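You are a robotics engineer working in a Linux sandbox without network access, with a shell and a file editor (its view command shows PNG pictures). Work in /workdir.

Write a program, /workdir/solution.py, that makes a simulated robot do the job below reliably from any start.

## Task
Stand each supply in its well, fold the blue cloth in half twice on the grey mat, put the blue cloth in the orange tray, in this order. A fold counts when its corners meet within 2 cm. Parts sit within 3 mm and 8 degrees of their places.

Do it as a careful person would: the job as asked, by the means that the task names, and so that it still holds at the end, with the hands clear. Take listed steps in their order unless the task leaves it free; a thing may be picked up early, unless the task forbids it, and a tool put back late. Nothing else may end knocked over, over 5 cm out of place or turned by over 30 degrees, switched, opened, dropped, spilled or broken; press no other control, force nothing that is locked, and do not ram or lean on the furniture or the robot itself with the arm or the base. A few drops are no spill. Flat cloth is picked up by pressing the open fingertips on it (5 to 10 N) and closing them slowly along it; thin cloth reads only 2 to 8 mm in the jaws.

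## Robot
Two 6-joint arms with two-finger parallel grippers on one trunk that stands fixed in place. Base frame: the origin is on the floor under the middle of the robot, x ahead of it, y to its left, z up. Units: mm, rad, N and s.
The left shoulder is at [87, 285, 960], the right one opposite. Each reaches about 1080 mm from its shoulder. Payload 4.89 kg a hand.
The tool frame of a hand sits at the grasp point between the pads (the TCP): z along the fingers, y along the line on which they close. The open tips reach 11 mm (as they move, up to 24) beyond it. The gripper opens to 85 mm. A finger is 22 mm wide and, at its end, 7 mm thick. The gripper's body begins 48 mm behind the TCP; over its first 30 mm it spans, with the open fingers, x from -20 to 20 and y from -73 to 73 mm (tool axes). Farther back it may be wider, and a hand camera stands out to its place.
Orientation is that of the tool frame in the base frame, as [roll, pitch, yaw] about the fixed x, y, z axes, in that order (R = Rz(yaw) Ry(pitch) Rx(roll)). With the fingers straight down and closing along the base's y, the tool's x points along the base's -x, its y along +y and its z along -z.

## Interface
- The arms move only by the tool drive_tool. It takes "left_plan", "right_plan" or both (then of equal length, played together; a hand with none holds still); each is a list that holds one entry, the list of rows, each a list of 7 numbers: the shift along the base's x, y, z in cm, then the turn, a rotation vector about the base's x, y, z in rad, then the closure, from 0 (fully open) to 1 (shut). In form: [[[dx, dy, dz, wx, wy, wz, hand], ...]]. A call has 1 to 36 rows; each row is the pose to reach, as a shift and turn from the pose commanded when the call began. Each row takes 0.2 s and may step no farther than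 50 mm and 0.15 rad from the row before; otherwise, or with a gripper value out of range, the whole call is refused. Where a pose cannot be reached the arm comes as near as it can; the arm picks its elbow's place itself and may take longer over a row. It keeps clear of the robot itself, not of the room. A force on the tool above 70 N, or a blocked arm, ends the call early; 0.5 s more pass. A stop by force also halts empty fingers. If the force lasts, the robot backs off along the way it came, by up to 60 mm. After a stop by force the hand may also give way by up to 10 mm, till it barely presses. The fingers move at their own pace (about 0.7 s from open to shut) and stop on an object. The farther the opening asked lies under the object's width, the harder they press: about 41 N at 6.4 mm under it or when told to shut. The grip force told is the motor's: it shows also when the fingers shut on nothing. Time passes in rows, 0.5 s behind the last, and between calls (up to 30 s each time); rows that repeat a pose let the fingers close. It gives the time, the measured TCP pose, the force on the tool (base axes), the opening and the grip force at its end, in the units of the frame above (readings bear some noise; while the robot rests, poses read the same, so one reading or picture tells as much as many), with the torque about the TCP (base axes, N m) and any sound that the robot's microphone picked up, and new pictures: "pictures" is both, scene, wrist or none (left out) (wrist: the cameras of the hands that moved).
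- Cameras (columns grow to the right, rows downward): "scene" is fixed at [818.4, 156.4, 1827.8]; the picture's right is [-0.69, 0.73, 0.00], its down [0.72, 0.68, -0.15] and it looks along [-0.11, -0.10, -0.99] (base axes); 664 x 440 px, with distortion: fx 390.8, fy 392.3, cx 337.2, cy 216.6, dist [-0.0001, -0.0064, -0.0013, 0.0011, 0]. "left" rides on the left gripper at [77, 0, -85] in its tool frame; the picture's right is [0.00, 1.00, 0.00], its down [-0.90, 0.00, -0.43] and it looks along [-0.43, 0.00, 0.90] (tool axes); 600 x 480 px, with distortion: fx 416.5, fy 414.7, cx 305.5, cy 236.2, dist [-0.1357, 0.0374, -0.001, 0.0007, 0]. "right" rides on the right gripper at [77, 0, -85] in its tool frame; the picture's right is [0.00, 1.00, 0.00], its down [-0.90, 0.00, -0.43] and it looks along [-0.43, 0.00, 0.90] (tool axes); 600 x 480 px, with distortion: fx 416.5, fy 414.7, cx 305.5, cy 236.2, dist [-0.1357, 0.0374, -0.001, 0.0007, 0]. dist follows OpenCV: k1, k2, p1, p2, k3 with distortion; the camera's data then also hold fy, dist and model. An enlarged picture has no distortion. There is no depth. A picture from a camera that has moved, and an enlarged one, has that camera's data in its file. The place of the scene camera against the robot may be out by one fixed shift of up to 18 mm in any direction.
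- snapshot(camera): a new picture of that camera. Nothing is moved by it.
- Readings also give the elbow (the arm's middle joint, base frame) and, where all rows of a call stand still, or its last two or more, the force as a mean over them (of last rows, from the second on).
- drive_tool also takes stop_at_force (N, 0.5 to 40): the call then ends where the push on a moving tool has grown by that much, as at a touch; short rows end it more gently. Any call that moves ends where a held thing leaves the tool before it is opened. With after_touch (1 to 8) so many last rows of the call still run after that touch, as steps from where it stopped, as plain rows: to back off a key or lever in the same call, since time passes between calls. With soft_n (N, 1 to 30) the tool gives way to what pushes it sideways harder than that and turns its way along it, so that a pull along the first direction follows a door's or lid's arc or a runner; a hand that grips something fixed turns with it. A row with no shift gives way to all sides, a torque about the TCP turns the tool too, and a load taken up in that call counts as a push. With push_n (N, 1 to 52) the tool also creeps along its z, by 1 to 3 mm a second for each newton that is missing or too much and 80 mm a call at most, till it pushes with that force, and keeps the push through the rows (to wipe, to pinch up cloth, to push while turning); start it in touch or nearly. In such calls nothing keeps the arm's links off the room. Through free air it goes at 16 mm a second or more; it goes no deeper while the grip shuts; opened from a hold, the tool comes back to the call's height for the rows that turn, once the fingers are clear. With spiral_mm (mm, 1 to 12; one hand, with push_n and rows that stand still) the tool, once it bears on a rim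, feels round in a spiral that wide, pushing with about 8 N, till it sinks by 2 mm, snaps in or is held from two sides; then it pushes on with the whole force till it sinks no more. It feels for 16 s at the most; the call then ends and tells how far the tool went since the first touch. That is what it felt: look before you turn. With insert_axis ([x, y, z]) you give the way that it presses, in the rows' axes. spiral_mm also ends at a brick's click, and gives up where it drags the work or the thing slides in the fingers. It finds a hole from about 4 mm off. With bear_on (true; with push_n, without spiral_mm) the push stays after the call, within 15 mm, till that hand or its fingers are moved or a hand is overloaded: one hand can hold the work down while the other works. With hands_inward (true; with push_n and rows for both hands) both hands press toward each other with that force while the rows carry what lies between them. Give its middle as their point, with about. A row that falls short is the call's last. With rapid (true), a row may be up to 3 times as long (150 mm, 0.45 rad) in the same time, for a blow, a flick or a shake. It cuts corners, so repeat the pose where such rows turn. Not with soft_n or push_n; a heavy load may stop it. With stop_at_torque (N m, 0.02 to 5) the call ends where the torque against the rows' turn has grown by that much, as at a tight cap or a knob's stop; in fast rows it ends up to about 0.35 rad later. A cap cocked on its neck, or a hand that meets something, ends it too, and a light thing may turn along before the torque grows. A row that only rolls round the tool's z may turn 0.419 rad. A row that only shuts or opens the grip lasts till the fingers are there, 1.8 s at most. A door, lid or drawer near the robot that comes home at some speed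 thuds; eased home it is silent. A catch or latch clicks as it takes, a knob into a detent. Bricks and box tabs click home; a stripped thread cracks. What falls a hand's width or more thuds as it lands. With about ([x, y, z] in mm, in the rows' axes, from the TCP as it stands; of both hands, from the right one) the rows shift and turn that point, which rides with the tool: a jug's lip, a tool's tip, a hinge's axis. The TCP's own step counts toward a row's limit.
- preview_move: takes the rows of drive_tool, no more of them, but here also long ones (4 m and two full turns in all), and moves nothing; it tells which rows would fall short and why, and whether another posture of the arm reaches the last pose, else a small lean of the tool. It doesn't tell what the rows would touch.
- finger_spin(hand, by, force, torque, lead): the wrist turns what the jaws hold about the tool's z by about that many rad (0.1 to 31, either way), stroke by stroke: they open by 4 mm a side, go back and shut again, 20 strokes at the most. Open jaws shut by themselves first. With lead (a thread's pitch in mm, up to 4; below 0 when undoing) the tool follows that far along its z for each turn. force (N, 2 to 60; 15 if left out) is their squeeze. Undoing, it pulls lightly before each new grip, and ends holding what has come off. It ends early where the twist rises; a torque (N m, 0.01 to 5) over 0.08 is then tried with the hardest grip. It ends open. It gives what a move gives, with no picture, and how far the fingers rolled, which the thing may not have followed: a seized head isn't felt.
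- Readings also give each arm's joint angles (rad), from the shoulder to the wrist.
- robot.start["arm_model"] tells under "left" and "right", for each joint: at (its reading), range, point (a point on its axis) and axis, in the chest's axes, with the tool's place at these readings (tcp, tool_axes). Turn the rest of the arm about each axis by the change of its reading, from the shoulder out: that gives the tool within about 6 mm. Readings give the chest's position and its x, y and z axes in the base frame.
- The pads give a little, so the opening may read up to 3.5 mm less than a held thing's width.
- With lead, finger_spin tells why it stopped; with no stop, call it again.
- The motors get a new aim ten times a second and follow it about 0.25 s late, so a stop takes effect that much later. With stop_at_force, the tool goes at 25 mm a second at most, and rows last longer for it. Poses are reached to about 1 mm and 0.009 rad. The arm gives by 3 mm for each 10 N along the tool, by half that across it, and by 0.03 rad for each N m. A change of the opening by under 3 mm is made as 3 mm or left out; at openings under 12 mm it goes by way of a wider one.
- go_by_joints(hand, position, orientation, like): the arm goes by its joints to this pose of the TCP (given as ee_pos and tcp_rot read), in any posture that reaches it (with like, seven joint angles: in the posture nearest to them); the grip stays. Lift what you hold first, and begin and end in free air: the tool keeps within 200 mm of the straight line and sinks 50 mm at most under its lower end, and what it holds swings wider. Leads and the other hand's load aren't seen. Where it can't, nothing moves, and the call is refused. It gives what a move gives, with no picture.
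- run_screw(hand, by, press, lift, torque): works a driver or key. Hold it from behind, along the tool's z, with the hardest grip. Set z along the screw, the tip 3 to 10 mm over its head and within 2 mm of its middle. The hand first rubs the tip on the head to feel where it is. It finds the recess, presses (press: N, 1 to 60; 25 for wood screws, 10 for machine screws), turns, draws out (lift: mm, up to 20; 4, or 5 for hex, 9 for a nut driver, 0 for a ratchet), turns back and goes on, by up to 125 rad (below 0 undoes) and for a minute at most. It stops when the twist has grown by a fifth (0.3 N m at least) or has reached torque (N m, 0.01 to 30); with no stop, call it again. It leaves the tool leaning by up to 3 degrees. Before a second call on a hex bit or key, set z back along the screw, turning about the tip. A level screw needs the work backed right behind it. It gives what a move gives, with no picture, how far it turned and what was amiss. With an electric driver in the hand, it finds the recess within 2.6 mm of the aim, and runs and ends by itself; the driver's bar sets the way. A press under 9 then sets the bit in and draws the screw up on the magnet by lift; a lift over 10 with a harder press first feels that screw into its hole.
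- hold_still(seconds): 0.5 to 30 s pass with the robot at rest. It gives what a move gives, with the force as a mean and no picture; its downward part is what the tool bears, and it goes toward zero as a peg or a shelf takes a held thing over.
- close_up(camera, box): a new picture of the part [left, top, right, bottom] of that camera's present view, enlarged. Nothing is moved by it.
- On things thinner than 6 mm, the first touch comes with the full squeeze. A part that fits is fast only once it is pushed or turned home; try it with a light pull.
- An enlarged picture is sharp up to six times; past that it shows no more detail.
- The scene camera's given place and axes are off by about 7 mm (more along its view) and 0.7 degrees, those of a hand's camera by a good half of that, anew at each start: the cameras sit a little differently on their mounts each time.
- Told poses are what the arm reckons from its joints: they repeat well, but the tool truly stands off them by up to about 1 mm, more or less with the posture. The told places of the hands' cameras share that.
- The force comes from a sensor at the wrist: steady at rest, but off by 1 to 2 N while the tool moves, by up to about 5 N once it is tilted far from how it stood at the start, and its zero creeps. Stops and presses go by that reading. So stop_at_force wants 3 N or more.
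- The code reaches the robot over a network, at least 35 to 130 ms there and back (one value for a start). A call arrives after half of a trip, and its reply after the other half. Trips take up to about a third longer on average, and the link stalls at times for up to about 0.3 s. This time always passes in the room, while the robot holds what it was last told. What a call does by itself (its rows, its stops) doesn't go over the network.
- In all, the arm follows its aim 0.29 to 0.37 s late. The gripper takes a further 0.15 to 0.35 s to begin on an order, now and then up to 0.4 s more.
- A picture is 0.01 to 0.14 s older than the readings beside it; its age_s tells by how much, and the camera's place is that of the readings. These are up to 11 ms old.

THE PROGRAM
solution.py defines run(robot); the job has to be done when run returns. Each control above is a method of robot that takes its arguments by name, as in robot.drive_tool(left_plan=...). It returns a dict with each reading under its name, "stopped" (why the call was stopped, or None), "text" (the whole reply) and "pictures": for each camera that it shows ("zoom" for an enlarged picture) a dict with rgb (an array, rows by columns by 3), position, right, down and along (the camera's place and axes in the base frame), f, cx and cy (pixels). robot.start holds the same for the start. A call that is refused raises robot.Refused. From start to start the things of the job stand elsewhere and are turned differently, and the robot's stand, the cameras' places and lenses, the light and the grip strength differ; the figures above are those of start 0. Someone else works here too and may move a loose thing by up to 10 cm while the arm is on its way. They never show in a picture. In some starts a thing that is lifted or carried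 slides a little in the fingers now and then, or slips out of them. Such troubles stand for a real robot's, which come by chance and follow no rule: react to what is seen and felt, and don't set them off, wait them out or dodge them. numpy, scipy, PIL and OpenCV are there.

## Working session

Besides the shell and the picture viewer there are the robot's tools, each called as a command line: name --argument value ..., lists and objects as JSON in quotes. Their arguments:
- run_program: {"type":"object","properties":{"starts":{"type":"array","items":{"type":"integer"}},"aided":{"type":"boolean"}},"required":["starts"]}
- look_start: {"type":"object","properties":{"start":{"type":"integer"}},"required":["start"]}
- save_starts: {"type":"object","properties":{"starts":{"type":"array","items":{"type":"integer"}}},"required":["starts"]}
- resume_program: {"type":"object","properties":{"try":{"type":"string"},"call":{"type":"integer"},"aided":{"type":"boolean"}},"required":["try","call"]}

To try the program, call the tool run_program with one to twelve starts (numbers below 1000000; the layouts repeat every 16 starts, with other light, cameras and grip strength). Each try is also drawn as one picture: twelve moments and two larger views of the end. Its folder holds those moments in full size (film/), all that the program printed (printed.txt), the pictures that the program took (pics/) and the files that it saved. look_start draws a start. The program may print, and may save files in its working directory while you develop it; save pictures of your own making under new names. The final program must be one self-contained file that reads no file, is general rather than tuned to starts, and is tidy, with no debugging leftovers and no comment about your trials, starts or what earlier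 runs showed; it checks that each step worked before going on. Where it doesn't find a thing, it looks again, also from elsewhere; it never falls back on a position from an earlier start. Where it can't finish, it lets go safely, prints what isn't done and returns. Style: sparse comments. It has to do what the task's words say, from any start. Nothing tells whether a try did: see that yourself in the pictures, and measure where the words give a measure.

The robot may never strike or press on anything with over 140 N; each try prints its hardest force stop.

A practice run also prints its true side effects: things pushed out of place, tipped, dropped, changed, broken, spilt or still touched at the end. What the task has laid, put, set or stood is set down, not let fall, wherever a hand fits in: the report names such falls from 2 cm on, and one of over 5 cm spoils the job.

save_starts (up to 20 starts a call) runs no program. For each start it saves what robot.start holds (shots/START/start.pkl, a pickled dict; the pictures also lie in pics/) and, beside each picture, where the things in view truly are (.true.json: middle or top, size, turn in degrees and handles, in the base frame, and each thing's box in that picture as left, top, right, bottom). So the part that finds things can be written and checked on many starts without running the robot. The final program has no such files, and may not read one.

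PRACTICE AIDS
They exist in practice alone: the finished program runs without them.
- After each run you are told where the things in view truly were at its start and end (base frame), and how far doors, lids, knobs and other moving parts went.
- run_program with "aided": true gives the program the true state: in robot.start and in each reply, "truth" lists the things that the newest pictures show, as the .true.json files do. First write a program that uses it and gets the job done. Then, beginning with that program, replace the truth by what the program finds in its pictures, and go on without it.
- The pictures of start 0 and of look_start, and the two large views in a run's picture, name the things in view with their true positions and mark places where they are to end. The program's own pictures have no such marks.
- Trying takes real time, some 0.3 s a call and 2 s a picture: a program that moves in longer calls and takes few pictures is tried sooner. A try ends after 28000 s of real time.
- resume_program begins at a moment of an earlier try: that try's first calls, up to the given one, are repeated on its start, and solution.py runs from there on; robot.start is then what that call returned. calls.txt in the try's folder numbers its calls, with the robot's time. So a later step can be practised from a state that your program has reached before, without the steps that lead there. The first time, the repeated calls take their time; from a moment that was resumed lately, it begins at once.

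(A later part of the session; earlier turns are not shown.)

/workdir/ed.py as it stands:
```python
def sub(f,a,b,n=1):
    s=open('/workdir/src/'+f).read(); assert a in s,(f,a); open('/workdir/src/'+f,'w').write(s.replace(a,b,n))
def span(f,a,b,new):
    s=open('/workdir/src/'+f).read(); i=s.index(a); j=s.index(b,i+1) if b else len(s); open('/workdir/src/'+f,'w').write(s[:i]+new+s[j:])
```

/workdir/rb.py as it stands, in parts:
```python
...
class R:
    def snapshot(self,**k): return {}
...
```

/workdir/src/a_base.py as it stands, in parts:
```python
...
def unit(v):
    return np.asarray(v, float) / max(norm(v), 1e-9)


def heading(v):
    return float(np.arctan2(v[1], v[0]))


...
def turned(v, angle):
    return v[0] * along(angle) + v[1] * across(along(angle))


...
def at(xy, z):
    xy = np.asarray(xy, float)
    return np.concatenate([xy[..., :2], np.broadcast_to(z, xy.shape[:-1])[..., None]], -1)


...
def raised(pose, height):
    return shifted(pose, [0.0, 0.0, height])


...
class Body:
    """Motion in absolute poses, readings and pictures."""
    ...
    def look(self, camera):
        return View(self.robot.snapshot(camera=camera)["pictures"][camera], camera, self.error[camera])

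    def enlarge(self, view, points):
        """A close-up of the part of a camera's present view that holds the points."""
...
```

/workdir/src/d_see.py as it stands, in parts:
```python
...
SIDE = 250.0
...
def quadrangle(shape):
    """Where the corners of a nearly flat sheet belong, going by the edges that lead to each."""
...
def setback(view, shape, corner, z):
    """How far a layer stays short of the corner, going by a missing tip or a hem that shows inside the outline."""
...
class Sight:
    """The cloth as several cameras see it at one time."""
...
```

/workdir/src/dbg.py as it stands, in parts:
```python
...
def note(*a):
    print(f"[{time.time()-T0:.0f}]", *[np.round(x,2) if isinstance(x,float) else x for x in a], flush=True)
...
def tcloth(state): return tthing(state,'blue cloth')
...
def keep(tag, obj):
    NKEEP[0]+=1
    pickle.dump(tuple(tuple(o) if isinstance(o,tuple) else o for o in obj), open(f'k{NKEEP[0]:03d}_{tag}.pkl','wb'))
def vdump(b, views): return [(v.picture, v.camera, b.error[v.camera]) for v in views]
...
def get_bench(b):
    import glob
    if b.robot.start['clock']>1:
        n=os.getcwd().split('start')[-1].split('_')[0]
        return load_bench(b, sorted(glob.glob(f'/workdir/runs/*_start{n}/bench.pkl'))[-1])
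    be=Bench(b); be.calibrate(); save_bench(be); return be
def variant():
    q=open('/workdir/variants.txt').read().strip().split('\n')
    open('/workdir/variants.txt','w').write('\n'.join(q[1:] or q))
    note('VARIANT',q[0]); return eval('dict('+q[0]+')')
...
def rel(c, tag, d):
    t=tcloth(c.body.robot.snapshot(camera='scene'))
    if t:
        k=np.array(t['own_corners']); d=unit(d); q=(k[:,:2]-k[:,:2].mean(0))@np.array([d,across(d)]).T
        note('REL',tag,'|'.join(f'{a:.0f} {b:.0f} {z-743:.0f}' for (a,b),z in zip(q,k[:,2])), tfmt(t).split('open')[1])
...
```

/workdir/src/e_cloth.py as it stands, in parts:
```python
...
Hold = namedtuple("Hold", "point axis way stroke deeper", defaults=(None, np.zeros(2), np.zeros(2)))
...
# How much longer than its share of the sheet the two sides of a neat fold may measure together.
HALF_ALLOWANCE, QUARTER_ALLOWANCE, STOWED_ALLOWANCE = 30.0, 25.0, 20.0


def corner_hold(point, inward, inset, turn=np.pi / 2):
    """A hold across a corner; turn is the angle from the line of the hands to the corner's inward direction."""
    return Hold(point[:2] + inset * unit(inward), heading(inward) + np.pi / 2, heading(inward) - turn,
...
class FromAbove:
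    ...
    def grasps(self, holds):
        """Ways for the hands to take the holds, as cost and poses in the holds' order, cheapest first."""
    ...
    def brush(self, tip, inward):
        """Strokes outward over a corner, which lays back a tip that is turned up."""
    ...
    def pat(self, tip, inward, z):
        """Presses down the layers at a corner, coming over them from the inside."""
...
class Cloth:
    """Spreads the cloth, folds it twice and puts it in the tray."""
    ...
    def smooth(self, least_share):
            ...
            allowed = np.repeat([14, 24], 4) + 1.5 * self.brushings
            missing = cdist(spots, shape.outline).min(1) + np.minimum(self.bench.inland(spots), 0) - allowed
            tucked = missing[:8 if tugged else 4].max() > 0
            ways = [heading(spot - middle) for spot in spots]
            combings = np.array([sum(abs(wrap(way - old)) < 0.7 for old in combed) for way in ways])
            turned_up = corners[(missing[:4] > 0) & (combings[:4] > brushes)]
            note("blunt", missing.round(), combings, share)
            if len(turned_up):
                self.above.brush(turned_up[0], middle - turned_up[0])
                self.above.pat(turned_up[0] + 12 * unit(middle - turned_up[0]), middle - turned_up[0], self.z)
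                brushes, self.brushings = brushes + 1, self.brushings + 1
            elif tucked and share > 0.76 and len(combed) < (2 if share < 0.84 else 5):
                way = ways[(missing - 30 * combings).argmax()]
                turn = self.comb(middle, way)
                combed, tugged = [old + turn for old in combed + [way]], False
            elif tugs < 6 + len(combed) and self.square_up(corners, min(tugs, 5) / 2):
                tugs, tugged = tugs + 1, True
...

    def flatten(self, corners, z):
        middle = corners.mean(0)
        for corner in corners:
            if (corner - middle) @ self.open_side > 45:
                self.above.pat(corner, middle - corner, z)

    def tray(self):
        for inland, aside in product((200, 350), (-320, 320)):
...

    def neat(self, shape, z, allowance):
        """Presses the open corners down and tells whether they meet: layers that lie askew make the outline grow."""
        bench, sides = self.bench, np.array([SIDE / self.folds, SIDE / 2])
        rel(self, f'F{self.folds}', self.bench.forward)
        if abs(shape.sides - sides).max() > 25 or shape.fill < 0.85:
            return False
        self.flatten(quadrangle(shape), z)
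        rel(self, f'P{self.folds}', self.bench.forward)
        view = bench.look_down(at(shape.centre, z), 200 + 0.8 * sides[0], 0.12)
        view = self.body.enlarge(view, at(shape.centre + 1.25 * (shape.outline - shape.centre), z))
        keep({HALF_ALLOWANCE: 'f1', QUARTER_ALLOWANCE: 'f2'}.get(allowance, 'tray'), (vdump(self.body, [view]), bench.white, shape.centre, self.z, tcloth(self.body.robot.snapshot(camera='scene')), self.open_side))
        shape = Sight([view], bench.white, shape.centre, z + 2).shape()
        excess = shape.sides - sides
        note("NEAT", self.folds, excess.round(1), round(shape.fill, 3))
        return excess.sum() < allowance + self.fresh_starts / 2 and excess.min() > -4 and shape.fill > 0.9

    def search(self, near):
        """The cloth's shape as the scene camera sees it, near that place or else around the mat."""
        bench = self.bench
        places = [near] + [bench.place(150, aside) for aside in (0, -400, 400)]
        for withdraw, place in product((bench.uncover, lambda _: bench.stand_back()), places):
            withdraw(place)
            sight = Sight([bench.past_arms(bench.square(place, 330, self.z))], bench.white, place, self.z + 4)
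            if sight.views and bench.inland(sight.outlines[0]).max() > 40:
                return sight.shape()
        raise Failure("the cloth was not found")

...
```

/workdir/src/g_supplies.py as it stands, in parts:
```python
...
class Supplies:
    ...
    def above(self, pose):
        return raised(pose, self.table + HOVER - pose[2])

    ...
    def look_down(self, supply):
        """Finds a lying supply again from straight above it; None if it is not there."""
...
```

```bash
cd /workdir; cat src/d_see.py; diff -r src src_bak_053
```

```text
# ---------------------------------------------------------------- seeing the cloth

SIDE = 250.0
TRAY_SIDE = 200.0
TRAY_HEIGHT = 20.0
Corner = namedtuple("Corner", "point inward quality")
Shape = namedtuple("Shape", "centre angle sides fill outline")


def blueness(view, white):
    shares = balanced(cv2.GaussianBlur(view.rgb.astype(np.float32), (0, 0), 0.8) + 4, white)
    return (shares[..., 2] - shares[..., 0]) * (1 - view.covered)


def cloth_outline(view, white, near, z):
    """The cloth's silhouette in pixels, or None."""
    blue = blueness(view, white)
    lead = blue - np.maximum(0.48 * ndimage.maximum_filter(blue, 5), 0.05)
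    mask = np.uint8(cv2.resize(lead, None, fx=3, fy=3, interpolation=cv2.INTER_CUBIC) > 0)
    mask = cv2.morphologyEx(mask, cv2.MORPH_CLOSE, cv2.getStructuringElement(cv2.MORPH_ELLIPSE, (15, 15)))
    for contour in sorted(cv2.findContours(mask, cv2.RETR_EXTERNAL, cv2.CHAIN_APPROX_NONE)[0],
                          key=cv2.contourArea, reverse=True)[:4]:
        pixels = (contour[:, 0] - 1) / 3
        outline = view.on_level(pixels, z)
        if area(outline) > 2500 and norm(outline.mean(0) - near) < 300:
            return pixels
    return None


def area(outline):
    return abs(cv2.contourArea(outline.astype(np.float32)))


def evenly(outline):
    """The outline anticlockwise, with a point each millimetre."""
    outline = ndimage.gaussian_filter1d(outline, 2.0, axis=0, mode="wrap")
    if cv2.contourArea(outline.astype(np.float32), True) < 0:
        outline = outline[::-1]
    closed = np.vstack([outline, outline[:1]])
    way = np.r_[0, np.cumsum(np.linalg.norm(np.diff(closed, axis=0), axis=1))]
    return np.stack([np.interp(np.arange(0, way[-1]), way, column) for column in closed.T], -1)


def cross(a, b):
    return a[..., 0] * b[..., 1] - a[..., 1] * b[..., 0]


def tips(outline):
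    """Pointed places of an even outline: apex, the two edges' directions and bluntness."""
    ahead, behind = np.roll(outline, -7, 0) - outline, outline - np.roll(outline, 7, 0)
    bend = np.arctan2(cross(behind, ahead), (ahead * behind).sum(1))
    found = []
    for i in np.flatnonzero((bend > 0.55) & (bend == ndimage.maximum_filter1d(bend, 13, mode="wrap"))):
        lines = []
        for sign in (1, -1):
            points = outline[(i + sign * np.arange(3, 19)) % len(outline)]
            _, spread, axes = np.linalg.svd(points - points.mean(0))
            lines.append((points.mean(0), axes[0] * np.sign(axes[0] @ (points[-1] - points[0])), spread[1] / 4))
        (p, u, crooked_u), (q, v, crooked_v) = lines
        if cross(u, v) > 0.25:
            apex = p + u * cross(q - p, v) / cross(u, v)
            blunt = np.linalg.norm(outline - apex, axis=1).min() * norm(u - v)
            found.append((apex, u, v, blunt + 3 * (crooked_u + crooked_v)))
    return found


def beyond(points, centre, halves):
    """How far the points lie outside a parallelogram (negative inside); halves lead to the middles of its sides."""
    normals = np.linalg.inv(halves)
    return ((abs((points - centre) @ normals) - 1) / np.linalg.norm(normals, axis=0)).max(-1)


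def fit_sheet(shape, side=None):
    """Middle and halves of the parallelogram that most of the outline runs along, with equal sides if given."""
    def halves(x):
        return np.array([half if side is None else unit(half) * side / 2 for half in x[2:].reshape(2, 2)])

    axes = np.array([along(shape.angle), across(along(shape.angle))])
    shifts = [np.zeros(2)] if side is None else [(side - shape.sides) / 2 * s for s in product((-1, 1), repeat=2)]
    fits = [optimize.least_squares(lambda x: beyond(shape.outline[::3], x[:2], halves(x)),
                                   np.r_[shape.centre + shift @ axes, (axes * shape.sides[:, None] / 2).ravel()],
                                   loss="cauchy", f_scale=2.5) for shift in shifts]
    x = min(fits, key=lambda fit: fit.cost).x
    return x[:2], halves(x)


def full_square(shape):
    """Where the corners of a mostly open sheet would be if nothing were tucked in."""
    centre, halves = fit_sheet(shape, SIDE)
    return centre + CORNER_SIGNS @ halves


def meeting(rays):
    """The point nearest to the rays, each an origin and a direction."""
    flats = [np.eye(len(way)) - np.outer(unit(way), unit(way)) for _, way in rays]
    return np.linalg.lstsq(sum(flats), sum(flat @ origin for flat, (origin, _) in zip(flats, rays)), rcond=None)[0]


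def quadrangle(shape):
    """Where the corners of a nearly flat sheet belong, going by the edges that lead to each."""
    centre, halves = fit_sheet(shape)
    shares = (shape.outline - centre) @ np.linalg.inv(halves)
    corners = []
    for signs in CORNER_SIGNS:
        edges = []
        for out, on in permutations((shares * signs).T):
            points = shape.outline[(on > 0.1 * out) & (on < 0.75 * out)].astype(np.float32)
            edges.append(cv2.fitLine(points, cv2.DIST_HUBER, 0, 0.01, 0.01).reshape(2, 2)[::-1])
        corners.append(meeting(edges))
    return np.array(corners)


def corner_errors(outline, corners):
    """How far the hems next to the corners lie from where these are taken to be; the sheet lies along the axes."""
    errors = np.zeros((4, 2))
    for i, axis in product(range(4), range(2)):
        signs = np.sign(corners[i] - corners.mean(0))
        out = (outline - corners[i]) * signs
        hem = out[(abs(out[:, axis]) < 14) & (out[:, 1 - axis] > (-45, -25)[axis]), axis]
        if len(hem) > 15:
            errors[i, axis] = signs[axis] * np.percentile(hem, 75)
    return errors


def setback(view, shape, corner, z):
    """How far a layer stays short of the corner, going by a missing tip or a hem that shows inside the outline."""
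    grid = Grid(corner, 40, 0.5, shape.angle)
    depth = grid.step * ndimage.distance_transform_edt(grid.filled(shape.outline))
    shade = np.log(view.sample(at(grid.points, z))[..., 2] + 5)
    hem = ndimage.gaussian_gradient_magnitude(shade, 2.0) > 0.06 * grid.step
    return max(np.sort(depth * hem, None)[-30], cdist([corner], shape.outline).min())


class Sight:
    """The cloth as several cameras see it at one time."""

    def __init__(self, views, whites, near, z):
        self.z = z
        seen = [(view, cloth_outline(view, whites[view.camera], near, z)) for view in views]
        self.views = [view for view, pixels in seen if pixels is not None]
        self.outlines = [evenly(view.on_level(pixels, z)) for view, pixels in seen if pixels is not None]

    def shape(self):
        """The rectangle around what all cameras take for cloth."""
        if not self.views:
            raise Failure("the cloth was not found")
        grid = Grid(self.outlines[0].mean(0), 260, 1.0)
        votes = []
        for view, outline in zip(self.views, self.outlines):
            votes.append(np.where(view.shows(at(grid.points, self.z)), 4 * grid.filled(outline).astype(int) - 3, 0))
        agreed = sum(votes) > 0
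        mask = np.uint8(agreed if agreed.sum() > 2000 else votes[0] > 0)
        contour = max(cv2.findContours(mask, cv2.RETR_EXTERNAL, cv2.CHAIN_APPROX_NONE)[0], key=len)
        outline = evenly(grid.place(contour[:, 0]))
        centre, sides, degrees = cv2.minAreaRect(outline.astype(np.float32))
        angle = np.radians(degrees + 90 * (sides[1] > sides[0]))
        return Shape(np.array(centre), angle, np.sort(sides)[::-1], area(outline) / np.prod(sides), outline)

    def corners(self, shape):
        """Corners of the silhouette on which at least two cameras agree, best first."""
        marks = [(view, *tip) for view, outline in zip(self.views, self.outlines) for tip in tips(outline)
                 if view.shows(at(tip[0], self.z), 12)]
        found = []
        for group in (*combinations(marks, 3), *combinations(marks, 2)):
            if len({mark[0] for mark in group}) < len(group):
                continue
            rays = [(view.pos, at(apex, self.z) - view.pos) for view, apex, *_ in group]
            point = meeting(rays)
            height = point[2] - self.z
            if not -9 < height < 45 or max(norm(np.cross(point - o, unit(way))) for o, way in rays) > 2 * len(group):
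                continue
            inward = unit(sum(unit(u + v) * unit(way)[2] ** 8 for (_, _, u, v, _), (_, way) in zip(group, rays)))
            quality = sum(np.exp(-((np.arccos(u @ v) - 1.62) / 0.5) ** 2) / (1 + (blunt / 5) ** 2)
                          for _, _, u, v, blunt in group)
            fan = [point[:2] + r * turned(inward, a) for r, a in product((12, 22, 32), np.linspace(-0.5, 0.5, 5))]
            flat = np.mean([cv2.pointPolygonTest(shape.outline.astype(np.float32), p, False) > 0 for p in fan])
            found.append(Corner(point, inward, quality * (0.3 + 0.7 * flat ** 2) / (1 + (max(height, 0) / 40) ** 2)))
        if area(shape.outline) > 0.6 * SIDE ** 2:
            square = full_square(shape)
            found += [Corner(at(shape.outline[apart.argmin()], self.z), unit(square.mean(0) - point), 1.5)
                      for point, apart in zip(square, cdist(square, shape.outline)) if apart.min() < 14]
        kept = []
        for corner in sorted(found, key=lambda corner: -corner.quality):
            if all(norm(corner.point - other.point) > 15 for other in kept):
                kept.append(corner)
        return kept


def orange(view, bench, grid):
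    shares = balanced(view.sample(at(grid.points, bench.table + TRAY_HEIGHT)), bench.white[view.camera])
    return (shares[..., 0] > 0.47) & (shares[..., 1] > shares[..., 2] + 0.04)


def find_tray(view, bench):
    """Middle and direction of the tray, or None."""
    grid = Grid(bench.middle, 600, 2.0, bench.angle)
    for blob in blobs(orange(view, bench, grid), 2000):
        centre, sides, degrees = cv2.minAreaRect(grid.points[blob].astype(np.float32))
        note("tray", centre, sides, degrees)
        if abs(np.subtract(sides, TRAY_SIDE)).max() < 14:
            return np.array(centre), np.radians(degrees)
    return None


def tray_shift(view, bench, centre, angle):
    """The least shift of the tray that accounts for all that shows of it."""
    grid = Grid(centre, 230, 2.0, angle)
    size = int(TRAY_SIDE / grid.step) + 7
    mask = np.float32(orange(view, bench, grid))
    inside = cv2.boxFilter(mask, -1, (size, size), normalize=False, borderType=cv2.BORDER_CONSTANT)
    shifts = grid.points[inside > inside.max() - 30] - centre
    return shifts[np.linalg.norm(shifts, axis=1).argmin()]
diff -r src/a_base.py src_bak_053/a_base.py
167,169d166
<     def filled(self, outline):
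<         return cv2.fillPoly(np.zeros(self.points.shape[:2], np.uint8), [np.int32(self.cell(outline).round())], 1)
< 
diff -r src/d_see.py src_bak_053/d_see.py
127,135d126
< def setback(view, shape, corner, z):
<     """How far a layer stays short of the corner, going by a missing tip or a hem that shows inside the outline."""
<     grid = Grid(corner, 40, 0.5, shape.angle)
<     depth = grid.step * ndimage.distance_transform_edt(grid.filled(shape.outline))
<     shade = np.log(view.sample(at(grid.points, z))[..., 2] + 5)
<     hem = ndimage.gaussian_gradient_magnitude(shade, 2.0) > 0.06 * grid.step
<     return max(np.sort(depth * hem, None)[-30], cdist([corner], shape.outline).min())
< 
< 
152c143,144
<             votes.append(np.where(view.shows(at(grid.points, self.z)), 4 * grid.filled(outline).astype(int) - 3, 0))
---
>             inside = cv2.fillPoly(np.zeros(grid.points.shape[:2], np.uint8), [np.int32(grid.cell(outline).round())], 1)
>             votes.append(np.where(view.shows(at(grid.points, self.z)), 4 * inside.astype(int) - 3, 0))
diff -r src/exp.py src_bak_053/exp.py
2d1
< NOCLOTH=True
4c3,4
<     b = Body(robot); b.opening['left']=0
---
>     b = Body(robot)
>     if startno() in (87, 88, 196): FORCE.append("slip")
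6,15c6,8
<     S=Supplies(be); S.hand='left'; sp=SUPPLIES[-1]
<     old=globals()['rep']
<     def rep2(body,tag,hands):
<         old(body,tag,hands); note(body.state['text'][-400:].split('chest')[-1]); tsup(b,sp); b.look('left')
<     globals()['rep']=rep2
<     rep2(b,'start',['left'])
<     seat=b.aim['left'].copy(); seat[2]=be.table+39
<     top=b.aim['left'].copy()
<     note(S.insert(seat,32))
<     b.move('left',top,speed=90); rep2(b,'up',['left'])
---
>     be.plan.things=np.array([[*be.middle+turned([30,y],be.angle),790,45] for y in (230,280,330,380,430)])
>     Cloth(be).fold_and_stow()
>     be.plan.park()
diff -r src/f_find.py src_bak_053/f_find.py
5,7c5,7
< # Hue (None for white), the least match that is sure, height at which the fingertips take it, its side as pairs of
< # height and half width, the levels of that profile that show as edges, and half its length if it is a block.
< Supply = namedtuple("Supply", "name hue sure grip profile edges half_length", defaults=((-1,), None))
---
> # Hue (None for white), height at which the fingertips take it, its side as pairs of height and half width,
> # the levels of that profile that show as edges, and half its length if it is a block.
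> Supply = namedtuple("Supply", "name hue grip profile edges half_length", defaults=((-1,), None))
9,14c9,13
<     Supply("alcohol bottle", None, 0.3, 45.0, ((0, 19), (68, 19), (80, 18.5), (87, 10.5), (104, 10)), (-1, -1, 2)),
<     Supply("glue stick", 275.0, 0.24, 54.0, ((0, 12.3), (20, 12.3), (20.5, 13), (72.5, 13), (73, 12.2), (88, 12.4))),
<     Supply("dust brush", 46.0, 0.15, 30.0, ((0, 9.5), (49, 9.5), (50, 7), (61, 7), (78, 7.9)), (-1, 1, 0)),
<     Supply("scouring block", 135.0, 0.33, 33.0, ((0, 12), (60, 12)), half_length=23.0),
<     Supply("grease pot", 3.0, 0.42, 31.0,
<            ((0, 15.6), (7, 15.3), (8, 16), (42, 16), (43, 15.3), (46, 15.3), (47, 15.8), (56, 15.8))))
---
>     Supply("alcohol bottle", None, 45.0, ((0, 19), (68, 19), (80, 18.5), (87, 10.5), (104, 10)), (-1, -1, 2)),
>     Supply("glue stick", 275.0, 54.0, ((0, 12.3), (20, 12.3), (20.5, 13), (72.5, 13), (73, 12.2), (88, 12.4))),
>     Supply("dust brush", 46.0, 30.0, ((0, 9.5), (49, 9.5), (50, 7), (61, 7), (78, 7.9)), (-1, 1, 0)),
>     Supply("scouring block", 135.0, 33.0, ((0, 12), (60, 12)), half_length=23.0),
>     Supply("grease pot", 3.0, 31.0, ((0, 15.6), (7, 15.3), (8, 16), (42, 16), (43, 15.3), (46, 15.3), (47, 15.8), (56, 15.8))))
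diff -r src/g_supplies.py src_bak_053/g_supplies.py
6,7c6
< MOST_SUPPLY_MOVES = 26
< OVERVIEW_SHIFTS = ((0, 0), (-50, 110), (20, 70), (-40, -30))
---
> MOST_SUPPLY_MOVES = 22
38,39c37
<         self.unsure_looks = 0
<         self.centre = self.grid = self.hand = None
---
>         self.grid = self.hand = None
63,64c61
<         aim = self.centre + turned(OVERVIEW_SHIFTS[self.unsure_looks % len(OVERVIEW_SHIFTS)], self.bench.angle)
<         posts = sorted(self.bench.lookouts(self.hand, aim, (0.35, 0.5, 0.62)), key=lambda post: post[0])
---
>         posts = sorted(self.bench.lookouts(self.hand, self.centre, (0.35, 0.5, 0.62)), key=lambda post: post[0])
94c91
<             if inside.score > max(self.spots[supply].score, supply.sure):
---
>             if inside.score > max(self.spots[supply].score, 0.12):
105,112d101
<     def take_stock(self, tries):
<         """Surveys, and again from elsewhere while a supply is not seen for sure."""
<         for _ in range(3):
<             self.survey(tries)
<             if all(supply in self.done or self.spots[supply].score > min(supply.sure, 0.3) for supply in SUPPLIES):
<                 return
<             self.unsure_looks += 1
< 
207,208c196
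<             below_rim = body.pose(hand)[2] < seat[2] + RIM_HEIGHT - WELL_FLOOR - 7
<             if below_rim or "held from two sides" in body.state["text"] or not self.holding(width):
---
>             if body.pose(hand)[2] < seat[2] + 10 or not self.holding(width):
233,234c221
<                 back = [body.aim[hand], route[0]] if stopped else route[::-1]
<                 body.move(hand, *(raised(pose, 20) for pose in back), speed=90)
---
>                 body.move(hand, *route[0 if stopped else -1::-1], speed=90)
306c293
<             self.take_stock(tries - len(self.done) - (tries > 0))
---
>             self.survey(tries - len(self.done) - (tries > 0))
```

```bash
cd /workdir; sed -n 228,345p src/e_cloth.py; cat src/exp.py src/dbg.py src/h_run.py; cat full.sh
```

```text
        for cost, grasp in self.grasps(holds):
            steps = [{h: Wish(at(row[:2] + turned(hold.point - centre, row[2]), self.z), pose[3] + row[2],
                              level=True, hold=hold)
                      for (h, pose), hold in zip(grasp.items(), holds)} for row in rows]
            more, frames = self.plan.frames(steps, grasp, least - cost)
            if frames:
                least, best = cost + more, [grasp] + frames
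        note("shove", least, len(holds), stations)
        if best is None or not self.touch(best[0], PRESS_OPENING):
            return False
        body.grip(best[0], *[PRESS_OPENING] * 5, push_n=4)
        sunk = {h: body.aim[h][2] - pose[2] for h, pose in best[0].items()}
        body.follow(*({h: raised(frame[h], sunk[h]) for h in sunk} for frame in best[1:]), speed=50, dwell=1, push_n=4)
        rep(body, "slid", sunk)
        self.rise(sunk)
        return True

    def brush(self, tip, inward):
        """Strokes outward over a corner, which lays back a tip that is turned up."""
        stroke = -65 * unit(inward)
        for _, frame in self.grasps([Hold(tip, heading(inward), stroke=stroke)]):
            (hand, pose), = frame.items()
            if self.touch({hand: shifted(pose, -stroke)}, 0):
                self.body.move(hand, raised(pose, 2), speed=40)
                rep(self.body, "brushed", [hand])
                return self.rise([hand])

    def pat(self, tip, inward, z):
        """Presses down the layers at a corner, coming over them from the inside."""
        body, inward = self.body, unit(inward)
        for axis in heading(inward) + np.array([0.5, 0.25, 0.75]) * np.pi:
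            for _, frame in self.grasps([Hold(tip + 12 * inward, axis, stroke=-25 * inward)]):
                (hand, pose), = frame.items()
                pose = raised(pose, z - self.z)
                if self.hover({hand: shifted(pose, 25 * inward)}, PAT_OPENING):
                    body.move(hand, shifted(pose, at(25 * inward, 30)), raised(pose, 12), speed=70)
                    body.grip([hand], *[PAT_OPENING] * 8, push_n=8)
                    rep(body, "pat", [hand])
                    return self.rise([hand])


class FromTheEdge:
    """Takes what overhangs the table's edge between the flat fingers, which holds every layer in its place.

    A path is a cost and rows of point, way and pitch.
    """

    def __init__(self, bench):
        self.bench, self.body, self.plan = bench, bench.body, bench.plan
        self.z = bench.z + 2

    def before_edge(self, point, way):
        return point - way * (self.bench.inland(point) + EDGE_GAP) / (way @ self.bench.forward)

    def fold_paths(self, near, far, pull, short):
        """Paths that draw the cloth nearer by pull and bring its overhanging point near that much short of far."""
        way = unit(far - near)
        start = self.before_edge(far, way)
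        paths = []
        for first, last in product(FLAT_PITCHES, (2.2, 1.9, 1.6, 1.3, 1.0, 0.75)):
            chord = far + near - 2 * start - (short + 8 * (1.6 - last)) * way
            arc = [at(start, self.z)] + [at(start - pull * self.bench.forward + part * chord, self.z + height)
                                         for part, height in ((0, 3 + pull / 4), *FOLD_ARC)]
            pitches = np.minimum([first, first + pull / 150, first + 0.15 + pull / 150, 1.1, 1.65, 2.0, last], last)
            paths.append((first + (2.2 - last) / 2, [(point, heading(way), pitch) for point, pitch in zip(arc, pitches)]))
        return paths

    def carry_paths(self, tip, inward, tray, tray_angle):
        """Paths that lift the folded cloth by its overhanging tip and lay it along a diagonal of the tray."""
        start, way = self.before_edge(tip, inward), heading(inward)
        hang = SIDE / np.sqrt(2) - norm(start - tip)
        paths = []
        for first, last, quarter in product(FLAT_PITCHES, (0.9, 1.2), range(4)):
            turn = wrap(tray_angle + (quarter + 0.5) * np.pi / 2 - way)
            end = tray - along(way + turn) * (hang - STOW_SHORT - SIDE / np.sqrt(8))
            top = end + along(way + turn) * (hang + 5)
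            if abs(turn) < 1.7:
                rows = [(start, 0, 0, first), (start + 5 * inward, 40, 0, first), (start + 70 * inward, hang + 45, 0, last),
                        (top, hang + 45, turn, last), (top, hang - 5, turn, last),
                        ((top + end) / 2, 0.6 * hang, turn, last), (end, 16, turn, last)]
                paths.append((first + last / 2 + abs(turn) / 5,
                              [(at(point, self.z + height), way + more, pitch) for point, height, more, pitch in rows]))
        return paths

    def ways(self, hand, paths):
        """Yields cost and poses of the paths that the hand can follow, with its way in and out, cheap ones first."""
        options = []
        for splays in (np.arange(-5, 6) * 0.22, np.arange(-4.5, 5) * 0.22):
            options += sorted(product(paths, splays, (1, -1)), key=lambda option: option[0][0] + option[1] ** 2)
        for (cost, rows), splay, flip in options:
            poses = np.array([flat_pose(*row, splay, flip) for row in rows])
            poses[0] = self.body.arm[hand].unwound(poses[0])
            poses[:, 3] = np.unwrap(poses[:, 3])
            away, closing = unit((poses[-1] - poses[-2])[:2]), tool_frame(poses[-1])[1][:, 1]
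            opened = shifted(poses[-1], 9 * at(closing[:2] * np.sign(closing[:2] @ away), abs(closing[2])))
            poses = [shifted(poses[0], -40 * along(rows[0][1])), *poses,
                     opened, shifted(opened, at(16 * away, 6)), shifted(opened, at(16 * away, 60))]
            if (all(self.plan.clear(hand, pose) is not None for pose in poses[:1] + poses[:0:-1])
                    and self.body.arm[hand].spare(scooping(poses[1], FLAT_OPENING)) > 4):
                yield cost + splay ** 2, poses

    def course(self, *path_lists):
        """Cost and frames of the best way to follow one path from each list."""
        drawn = {h: self.plan.drawn_back(h) for h in HANDS}
        found = []
        for hands in combinations(HANDS, len(path_lists)):
            lists = [[(cost, poses, [self.body.arm[h].balls(pose) for pose in poses[1:-3:2]])
                      for cost, poses in islice(self.ways(h, paths), 5 ** len(hands))] for h, paths in zip(hands, path_lists)]
            for costs, poses, balls in (zip(*ways) for ways in product(*lists)):
                room = min(map(gap, *balls)) if len(hands) == 2 else np.inf
                if room > 8:
                    found.append((sum(costs) + max(40 - room, 0) / 25, [dict(zip(hands, row)) for row in zip(*poses)]))
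        for cost, frames in sorted(found, key=lambda way: way[0])[:40]:
            if all(self.plan.passable({**drawn, **a}, {**drawn, **b}, 6.0) for a, b in zip(frames[:1] + frames, frames)):
                return cost, frames
        return np.inf, None

    def bite(self, course, folds):

NOCLOTH=True
def run(robot):
    b = Body(robot); b.opening['left']=0
    be = get_bench(b)
    S=Supplies(be); S.hand='left'; sp=SUPPLIES[-1]
    old=globals()['rep']
    def rep2(body,tag,hands):
        old(body,tag,hands); note(body.state['text'][-400:].split('chest')[-1]); tsup(b,sp); b.look('left')
    globals()['rep']=rep2
    rep2(b,'start',['left'])
    seat=b.aim['left'].copy(); seat[2]=be.table+39
    top=b.aim['left'].copy()
    note(S.insert(seat,32))
    b.move('left',top,speed=90); rep2(b,'up',['left'])

import time, pickle, os
T0 = time.time()
np.set_printoptions(precision=3, suppress=True, linewidth=200)
def note(*a):
    print(f"[{time.time()-T0:.0f}]", *[np.round(x,2) if isinstance(x,float) else x for x in a], flush=True)
def tthing(state, name):
    for t in state.get('truth') or []:
        if t['name'] == name: return t
def tcloth(state): return tthing(state,'blue cloth')
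def rep(b, tag, hands=HANDS):
    s = b.state
    t = None if NOCLOTH else tcloth(s)
    extra = [l for l in s['text'].split('\n') if not any(l.startswith(k) for k in ('clock','left_','right_','chest','left joints','right joints'))]
    f=lambda v,n=0: ' '.join(f'{x:.{n}f}' for x in v)
    print(f"[{time.time()-T0:.0f}|{s.get('clock')}] {tag}:", *[f"{h[0].upper()}({f(b.pose(h)[:3],1)};{f(b.pose(h)[3:],2)}) F({f(s[h+'_ft_force'],1)}) w{s[h+'_gripper_width']}" for h in hands], *[e[:28] if 'as much' in e else e[:200] for e in extra], ('|'.join(f(c) for c in t['own_corners']), t['lies_open'], t['top_z']) if t and 'own_corners' in t else t or '', flush=True)
def fix_start(robot):
    if 'arm_model' not in robot.start:
        robot.start['arm_model'] = pickle.load(open('/workdir/shots/0/start.pkl','rb'))['arm_model']
def layout():
    return int(os.getcwd().split('start')[-1].split('_')[0]) % 16
NKEEP=[0]
def keep(tag, obj):
    NKEEP[0]+=1
    pickle.dump(tuple(tuple(o) if isinstance(o,tuple) else o for o in obj), open(f'k{NKEEP[0]:03d}_{tag}.pkl','wb'))
def vdump(b, views): return [(v.picture, v.camera, b.error[v.camera]) for v in views]
QUICK=False;NOCLOTH=False
def peek(be, cams=('scene',)):
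    for c in cams:
        if c=='scene': be.body.enlarge(be.scene, be.square(be.middle, 200, be.z))
        else: be.body.look(c)
def tr(b):
    t=tcloth(b.robot.snapshot(camera='scene')) if b.robot.start.get('truth') else None
    if t: note('TRUE', '|'.join(' '.join(f'{x:.0f}' for x in c) for c in t['own_corners']), t['lies_open'], t['top_z'])
def save_bench(be):
    d={k:v for k,v in be.__dict__.items() if k not in('body','plan','scene','watch','views')}
    pickle.dump((d, vdump(be.body,[be.scene]+be.watch), be.body.error), open('bench.pkl','wb'))
def load_bench(b, path):
    d,w,e=pickle.load(open(path,'rb'))
    be=Bench.__new__(Bench); be.__dict__.update(d); be.body=b; b.error.update(e); be.plan=Planner(b,be.table); be.plan.front=np.r_[along(be.angle), be.middle @ along(be.angle) - 215]
    be.watch=[View(*x) for x in w]; be.scene=be.watch.pop(0); return be
def get_bench(b):
    import glob
    if b.robot.start['clock']>1:
        n=os.getcwd().split('start')[-1].split('_')[0]
        return load_bench(b, sorted(glob.glob(f'/workdir/runs/*_start{n}/bench.pkl'))[-1])
    be=Bench(b); be.calibrate(); save_bench(be); return be
def variant():
    q=open('/workdir/variants.txt').read().strip().split('\n')
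    open('/workdir/variants.txt','w').write('\n'.join(q[1:] or q))
    note('VARIANT',q[0]); return eval('dict('+q[0]+')')
def gaps(b):
    c=np.array(tcloth(b.robot.snapshot(camera='scene'))['own_corners']); note('GAPS', *[f'{i}{j}:{norm(c[i]-c[j]):.0f}' for i,j in combinations(range(4),2)])
def seen(c, views, sight, near):
    b=c.body; t=tcloth(b.robot.snapshot(camera='scene')) if b.robot.start.get('truth') else None
    keep("look", (vdump(b, views), c.bench.white, near, c.z, t, c.open_side))
    sh=sight.shape()
    note(f'SEEN k{NKEEP[0]}', sh.centre.round(), sh.sides.round(), round(area(sh.outline)/62500,2), tfmt(t))
def tfmt(t):
    if not t: return ''
    c=np.array(t['own_corners'])
    return '|'.join(' '.join(f'{x:.0f}' for x in k) for k in c)+f" open {t['lies_open']} gaps "+' '.join(f'{norm(c[i]-c[j]):.0f}' for i,j in ((0,1),(2,3),(0,3),(1,2),(0,2),(1,3)))
def rel(c, tag, d):
    t=tcloth(c.body.robot.snapshot(camera='scene'))
    if t:
        k=np.array(t['own_corners']); d=unit(d); q=(k[:,:2]-k[:,:2].mean(0))@np.array([d,across(d)]).T
        note('REL',tag,'|'.join(f'{a:.0f} {b:.0f} {z-743:.0f}' for (a,b),z in zip(q,k[:,2])), tfmt(t).split('open')[1])
LEAD1=0.;LEAD2=2.
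MAXT=5;MAXS=3;TWICE=False
def tsup(b,sp):
    for t in (b.robot.snapshot(camera='scene').get('truth') if b.robot.start.get('truth') else []):
        if sp.name in t['name']: note('TRUE',sp.name,t['centre'],t['yaw'],'tilt',t.get('tilt'))
MAXF=12
FORCE=[]
def forced(a):
    if a in FORCE: FORCE.remove(a); note('FORCED'); return True
    return False
def startno(): return int(os.getcwd().split('start')[-1].split('_')[0])

FUMBLE=0; FUMBLED=set()
def fumble(S,sp,route):
    if sp in FUMBLED or len(FUMBLED)>=FUMBLE: return None
    FUMBLED.add(sp); b=S.body; h=S.hand
    rng=np.random.default_rng(int(os.getcwd().split('start')[-1].split('_')[0])*7+len(FUMBLED))
    part=rng.uniform(0.1,0.7); p=route[0]+(route[1]-route[0])*part
    p[4:]+=rng.choice([-1,1])*0.5*along(p[3]+(np.pi/2 if sp.half_length and b.width(h)<30 else 0))
    b.move(h,route[0],p,speed=90); b.grip([h],70,70,70); b.move(h,raised(b.aim[h],50)); b.grip([h],0); note('FUMBLE',sp.name,p)
    return 'dropped'

MOST_LOOKS=40


# ---------------------------------------------------------------- the job

def let_go(body):
    """Sets down whatever a hand still holds."""
    for hand in HANDS:
        if body.opening[hand] == 0 and body.width(hand) > 0.5:
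            body.move(hand, raised(body.aim[hand], min(USUAL_TABLE_HEIGHT + 10 - body.aim[hand][2], 0)), stop_at_force=5)
            body.grip([hand], body.width(hand) + 16)
            body.move(hand, raised(body.aim[hand], 110))


def run(robot):
    body, bench = Body(robot), None
    steps = ["standing the supplies in their wells", "folding the cloth twice", "putting the cloth in the tray"]
    undone = steps
    try:
        bench = Bench(body)
        bench.calibrate()
        supplies, cloth = Supplies(bench), Cloth(bench)
        supplies.stand_all()
        try:
            cloth.fold_and_stow()
        finally:
            undone = steps[1 + (cloth.folds == 2):]
        undone = steps[:1]
        supplies.stand_all()
        print("Done: the supplies stand in their wells and the cloth lies folded in the tray.")
    except (Failure, robot.Refused, ValueError, cv2.error) as reason:
        print(f"Not done: {', '.join(undone)} ({reason}).")
        let_go(body)
    if bench:
        bench.plan.park()
#!/bin/bash
cd /workdir && ./build.sh a_base.py b_plan.py c_room.py d_see.py e_cloth.py f_find.py g_supplies.py dbg.py ${1:-h_run.py} logwrap.py && python3 undef.py
```

```bash
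cd /workdir; sed -n 345,455p src/e_cloth.py; sed -n 185,200p runs/053_start126/calls.txt | cut -c1-200
```

```text
    def bite(self, course, folds):
        """Shuts the fingers on the overhang and gives the course's frames; lets go again unless all hold it flat."""
        plans = (course()[1] for _ in range(3))
        frames = next((frames for frames in plans if frames and self.plan.approach(frames[0], FLAT_OPENING)), None)
        if frames is None:
            return None
        body, hands = self.body, list(frames[0])
        openings = np.r_[np.arange(FLAT_OPENING, 0, -5), 0, 0, 0]
        poses = {h: [scooping(pose, opening) for opening in openings] for h, pose in frames[1].items()}
        if not body.follow({h: poses[h][0] for h in hands}, speed=60):
            rep(body, "at edge", hands)
            if body.play(poses, dict.fromkeys(hands, openings)):
                body.follow(frames[1], speed=20, opening=0, dwell=3)
        rep(body, "flat pinch", hands)
        self.plan.avoid(frames[1], body.fell_short())
        if all(LEAST_THICKNESS[folds] < body.width(h) < 9 for h in hands):
            return frames
        note("MISSED")
        body.grip(hands, 20, 40, FLAT_OPENING)
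        body.follow(frames[0], speed=60)
        return None

    def carry(self, frames):
        if self.body.follow(*frames, speed=70, dwell=1):
            rep(self.body, "STOPPED", frames[0])
            self.body.follow(frames[-1], speed=70, dwell=1)

    def lay(self, frames):
        """Follows the frames, of which the last three let go and withdraw."""
        body, hands = self.body, list(frames[0])
        self.carry(frames[:-3])
        rep(body, "laid", hands)
        keep("laid", (vdump(body, [body.look(h) for h in hands]), self.bench.white, np.mean([p[:2] for p in frames[-4].values()], 0), self.z, tcloth(body.state), {h: body.pose(h) for h in hands}))
        body.grip(hands, 14, 14)
        body.follow(frames[-3], speed=15, opening=32)
        body.follow(*frames[-2:], speed=70)


class Cloth:
    """Spreads the cloth, folds it twice and puts it in the tray."""

    def __init__(self, bench):
        self.bench, self.body, self.plan = bench, bench.body, bench.plan
        self.above, self.edge = FromAbove(bench), FromTheEdge(bench)
        self.z = self.above.z
        self.folds, self.open_side = 0, np.zeros(2)
        self.looks, self.fresh_starts, self.brushings = 0, 0, 0
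        self.missed_at = ([], [])

    def look(self):
        """The cloth as all cameras see it from around the mat; from elsewhere it is fetched."""
        bench = self.bench
        near = bench.middle - 25 * bench.forward
        frame = bench.square(near, (215, 230), self.z)
        while self.looks < MOST_LOOKS:
            self.looks += 1
            bench.stand_back()
            views = [bench.past_arms(frame)] + [self.body.enlarge(view, frame) for view in bench.watch]
            sight = Sight(views, bench.white, near, self.z)
            if len(sight.views) > 1:
                seen(self, views, sight, near)
                return sight
            self.fetch(self.search(near), bench.inland)
        raise Failure("the cloth would not come to lie flat and neat")

    def moves(self, sight, shape):
        """Ways to open the cloth further, as promise, holds and job.

        Two neighbouring corners spread it. Drawn out by the middle of a hem, it tends to show two such corners.
        """
        outline, count = shape.outline, len(shape.outline)
        corners = [corner for corner in sight.corners(shape)[:5] if corner.quality > 0.12]
        note("corners", *[(c.point.round(), round(heading(c.inward), 2), round(c.quality, 2)) for c in corners])
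        indices = [np.linalg.norm(outline - corner.point[:2], axis=1).argmin() for corner in corners]
        spots = [(0.06 * c.quality, i + 115 * sign, np.pi / 2) for c, i in zip(corners, indices) for sign in (1, -1)]
        spots += [(0.06, i, self.plan.random.uniform(-np.pi, np.pi)) for i in self.plan.random.integers(count, size=3)]
        found = []
        for promise, i, turn in spots:
            before, point, after = outline[(i + np.array([-30, 0, 30])) % count]
            found.append((promise, [corner_hold(point, across(after - before), CORNER_INSET, turn)], DRAW_OUT))
        for (a, start), (b, end) in permutations(zip(corners, indices), 2):
            way = (end - start) % count
            if 115 < norm((b.point - a.point)[:2]) < SIDE + 14 and way < 380:
                holds = [corner_hold(c.point, c.inward, CORNER_INSET, k * np.pi / 4) for c, k in ((a, 1), (b, 3))]
                found.append((a.quality * b.quality / (1 + ((way - 240) / 70) ** 4), holds, SPREAD))
        return found

    def bring_in_reach(self, middle, holds, job):
        """Slides the cloth to where the hands can take the holds, and gives the holds' new points."""
        found = []
        for inland, aside, turn in product((150, 110), (0, 60, -60), np.arange(-6, 7) * 0.5):
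            goal = self.bench.place(inland, aside)
            moved = [Hold(goal + turned(h.point - middle, turn), h.axis + turn, h.way + turn, deeper=turned(h.deeper, turn))
                     for h in holds]
            if min(self.bench.inland(h.point) for h in moved) > 45:
                found += [(cost + abs(turn) / 8, goal, turn, moved) for cost, _ in self.above.grasps(moved)[:1]]
        for _, goal, turn, moved in sorted(found, key=lambda place: place[0])[:12]:
            if self.above.course(moved, job) and self.above.slide([Hold(middle, holds[0].axis + np.pi / 2)], (goal, turn)):
                return [h.point for h in moved]
        return []

    def open_further(self, sight, tries):
        """Lifts the cloth and lays it out once. The more it has been slid for better holds, the poorer ones will do."""
        def merit(move):
            promise, holds, _ = move
            again = len(holds) == len(meant) and cdist([h.point for h in holds], meant).min(1).max() < 55
            return promise * (1 + 2 * again) * np.exp(min(0.15 * tries, 0.7) * self.plan.random.normal())

        meant, slides = [], 0
        while True:
            shape = sight.shape()
185 461.2 s drive_tool
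186 463.5 s drive_tool
187 465.1 s drive_tool
188 468.8 s drive_tool
189 469.9 s drive_tool
190 471.9 s drive_tool
191 474.2 s drive_tool
192 475.8 s drive_tool
193 478.1 s drive_tool
194 479.2 s drive_tool
195 480.2 s drive_tool
196 480.3 s snapshot
197 480.7 s close_up
198 489.6 s drive_tool
199 491.4 s drive_tool
200 493.1 s drive_tool
```

```bash
cd /workdir; cat > e1.py <<'EOF'
from ed import *
sub('e_cloth.py','''    def brush(self, tip, inward):
        """Strokes outward over a corner, which lays back a tip that is turned up."""
        stroke = -65 * unit(inward)
        for _, frame in self.grasps([Hold(tip, heading(inward), stroke=stroke)]):
            (hand, pose), = frame.items()
''','''    def brush(self, tip, inward, z):
        """Strokes outward over a corner, which lays back a tip that is turned up."""
        stroke = -65 * unit(inward)
        for _, frame in self.grasps([Hold(tip, heading(inward), stroke=stroke)]):
            (hand, pose), = frame.items()
            pose = raised(pose, z - self.z)
''')
sub('e_cloth.py','self.above.brush(turned_up[0], middle - turned_up[0])','self.above.brush(turned_up[0], middle - turned_up[0], self.z)')
sub('e_cloth.py','''    def flatten(self, corners, z):
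        middle = corners.mean(0)
        for corner in corners:
            if (corner - middle) @ self.open_side > 45:
                self.above.pat(corner, middle - corner, z)

''','')
span('e_cloth.py','    def neat(self, shape, z, allowance):','    def search(self, near):','''    def open_corners(self, shape):
        corners = quadrangle(shape)
        return corners[(corners - corners.mean(0)) @ self.open_side > 45]

    def neat(self, shape, z, allowance):
        """Presses the open corners down and tells whether they meet: layers that lie askew make the outline grow."""
        bench, sides = self.bench, np.array([SIDE / self.folds, SIDE / 2])
        rel(self, f'F{self.folds}', self.bench.forward)
        loose = None
        for tries in range(3):
            if abs(shape.sides - sides).max() > 25 or shape.fill < 0.85:
                return False
            for corner in loose if tries else self.open_corners(shape):
                if tries:
                    self.above.brush(corner, shape.centre - corner, z + BRUSH_RISE)
                self.above.pat(corner, shape.centre - corner, z)
            rel(self, f'P{self.folds}', self.bench.forward)
            view = bench.look_down(at(shape.centre, z), 200 + 0.8 * sides[0], 0.12)
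            view = self.body.enlarge(view, at(shape.centre + 1.25 * (shape.outline - shape.centre), z))
            keep({HALF_ALLOWANCE: 'f1', QUARTER_ALLOWANCE: 'f2'}.get(allowance, 'tray'), (vdump(self.body, [view]), bench.white, shape.centre, self.z, tcloth(self.body.robot.snapshot(camera='scene')), self.open_side))
            shape = Sight([view], bench.white, shape.centre, z + 2).shape()
            corners = self.open_corners(shape)
            setbacks = np.array([setback(view, shape, corner, z + 2) for corner in corners])
            note("SETBACK", setbacks)
            loose = corners[setbacks > CURLED_SETBACK]
            if self.folds == 2 or not len(loose):
                break
        excess, leeway = shape.sides - sides, self.fresh_starts / 2
        note("NEAT", self.folds, excess.round(1), round(shape.fill, 3))
        return (excess.sum() < allowance + leeway and excess.min() > -4 and shape.fill > 0.9
                and (setbacks < MOST_SETBACK[self.folds - 1] + leeway).all())

''')
sub('e_cloth.py','''HALF_ALLOWANCE, QUARTER_ALLOWANCE, STOWED_ALLOWANCE = 30.0, 25.0, 20.0
''','''HALF_ALLOWANCE, QUARTER_ALLOWANCE, STOWED_ALLOWANCE = 30.0, 25.0, 20.0
CURLED_SETBACK = 9.5
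MOST_SETBACK = (14.0, 18.5)
BRUSH_RISE = 2.0
''')
EOF
cat ed.py; python3 e1.py; grep -n "def search" -B8 -A3 src/e_cloth.py; ls; ls runs/053_start126
```

```text
def sub(f,a,b,n=1):
    s=open('/workdir/src/'+f).read(); assert a in s,(f,a); open('/workdir/src/'+f,'w').write(s.replace(a,b,n))
def span(f,a,b,new):
    s=open('/workdir/src/'+f).read(); i=s.index(a); j=s.index(b,i+1) if b else len(s); open('/workdir/src/'+f,'w').write(s[:i]+new+s[j:])
682-            loose = corners[setbacks > CURLED_SETBACK]
683-            if self.folds == 2 or not len(loose):
684-                break
685-        excess, leeway = shape.sides - sides, self.fresh_starts / 2
686-        note("NEAT", self.folds, excess.round(1), round(shape.fill, 3))
687-        return (excess.sum() < allowance + leeway and excess.min() > -4 and shape.fill > 0.9
688-                and (setbacks < MOST_SETBACK[self.folds - 1] + leeway).all())
689-
690:    def search(self, near):
691-        """The cloth's shape as the scene camera sees it, near that place or else around the mat."""
692-        bench = self.bench
693-        places = [near] + [bench.place(150, aside) for aside in (0, -400, 400)]
__pycache__
bite.py
bt.py
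build.sh
cb.py
ce.py
cu.py
cv.py
cz.py
e1.py
ed.py
fe.py
final.py
final_050.py
final_051.py
final_052.py
final_053.py
fo.py
fr.py
fs.py
full.sh
gs.sh
hv.py
kv.py
kz.py
lg.py
lz.py
mont.py
pics
pz.py
rb.py
runs
seq.py
shots
sl.sh
sm.sh
solution.py
sp.py
src
src_bak_045
src_bak_046
src_bak_049
src_bak_050
src_bak_051
src_bak_053
start0
sz.py
undef.py
variants.txt
view
bench.pkl
calls.txt
film
film.png
pics
printed.txt
solution.py
wells.pkl
```

```bash
cd /workdir; cat > src/exp.py <<'EOF'

def run(robot):
    global BRUSH_RISE
    b = Body(robot)
    be = get_bench(b)
    BRUSH_RISE = variant()['rise']
    be.plan.things=np.array([[*be.middle+turned([30,y],be.angle),790,45] for y in (230,280,330,380,430)])
    c=Cloth(be); c.folds=1; c.open_side=be.forward; c.fresh_starts=1
    note('neat', c.neat(c.look().shape(), c.z, HALF_ALLOWANCE))
EOF
printf 'rise=2\nrise=0.5\nrise=3.5\n' > variants.txt; grep -n "class Body" -A22 src/a_base.py; grep -n "things" src/g_supplies.py; ./full.sh exp.py
```

```text
237:class Body:
238-    """Motion in absolute poses, readings and pictures."""
239-
240-    def __init__(self, robot):
241-        self.robot = robot
242-        self.state = robot.start
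243-        self.arm = {h: Arm(robot.start, h) for h in HANDS}
244-        self.aim = {h: self.pose(h) for h in HANDS}
245-        self.opening = {h: min(self.width(h), FULL_OPENING) for h in HANDS}
246-        self.error = {camera: np.zeros(6) for camera in HANDS + ("scene",)}
247-
248-    def pose(self, hand):
249-        axes = Rot.from_euler("xyz", self.state[hand + "_tcp_rot"]).as_matrix()
250-        return self.arm[hand].unwound(pose_of(np.array(self.state[hand + "_ee_pos"]) + TIP * axes[:, 2], axes))
251-
252-    def width(self, hand):
253-        return self.state[hand + "_gripper_width"]
254-
255-    def fell_short(self):
256-        return [h for h in HANDS if f"{h} hand out of reach" in self.state["text"]]
257-
258-    def play(self, poses, openings, **options):
259-        """Runs one row for each pose and opening; tells why it stopped early, if it did."""
101:        self.plan.things = np.array([[*self.foot(s)[:2], z, max(radius(s), s.half_length or 0) + 12] for s in SUPPLIES
undefined: set()
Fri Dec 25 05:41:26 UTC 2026
```

resume_program --try "053_start126" --call 195 --aided true

```text
start 126: the program ran to its end; ended at 538 s after 44 calls; force stops 0; side effects: none; picture: runs/056_start126/film.png
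truly, at the start (base frame, mm): glue stick middle [708.0, 268.0, 784.0], turned 149.0 degrees; small alcohol bottle middle [743.0, 350.0, 792.0], turned 128.0 degrees; grease pot middle [633.0, 201.0, 768.0], turned 135.0 degrees; dust brush middle [754.0, 402.0, 779.0], turned -92.0 degrees; scouring block middle [638.0, 325.0, 770.0], turned -11.0 degrees; blue cloth middle [827.0, 24.0, 760.0], its own corners [[838.0, 137.0, 744.0], [839.0, 51.0, 743.0], [913.0, -40.0, 743.0], [756.0, -18.0, 743.0]], 33% lying open; grey mat top [815.0, 0.0, 742.0], turned -90.0 degrees; care tray top [800.0, -320.0, 744.0], turned -90.0 degrees; orange tray middle [800.0, -320.0, 751.0], turned -90.0 degrees
truly, at the end (base frame, mm): glue stick middle [860.0, 435.0, 792.0], turned 164.0 degrees; small alcohol bottle middle [860.0, 386.0, 800.0], turned 128.0 degrees; grease pot middle [847.0, 329.0, 788.0], turned 94.0 degrees; dust brush middle [859.0, 287.0, 787.0], turned -169.0 degrees; scouring block middle [859.0, 241.0, 778.0], turned -90.0 degrees; blue cloth middle [786.0, 40.0, 744.0], its own corners [[853.0, 165.0, 743.0], [834.0, -87.0, 743.0], [843.0, -89.0, 743.0], [838.0, 145.0, 755.0]], 51% lying open; grey mat top [815.0, 0.0, 742.0], turned -90.0 degrees; care tray top [800.0, -320.0, 744.0], turned -90.0 degrees
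```

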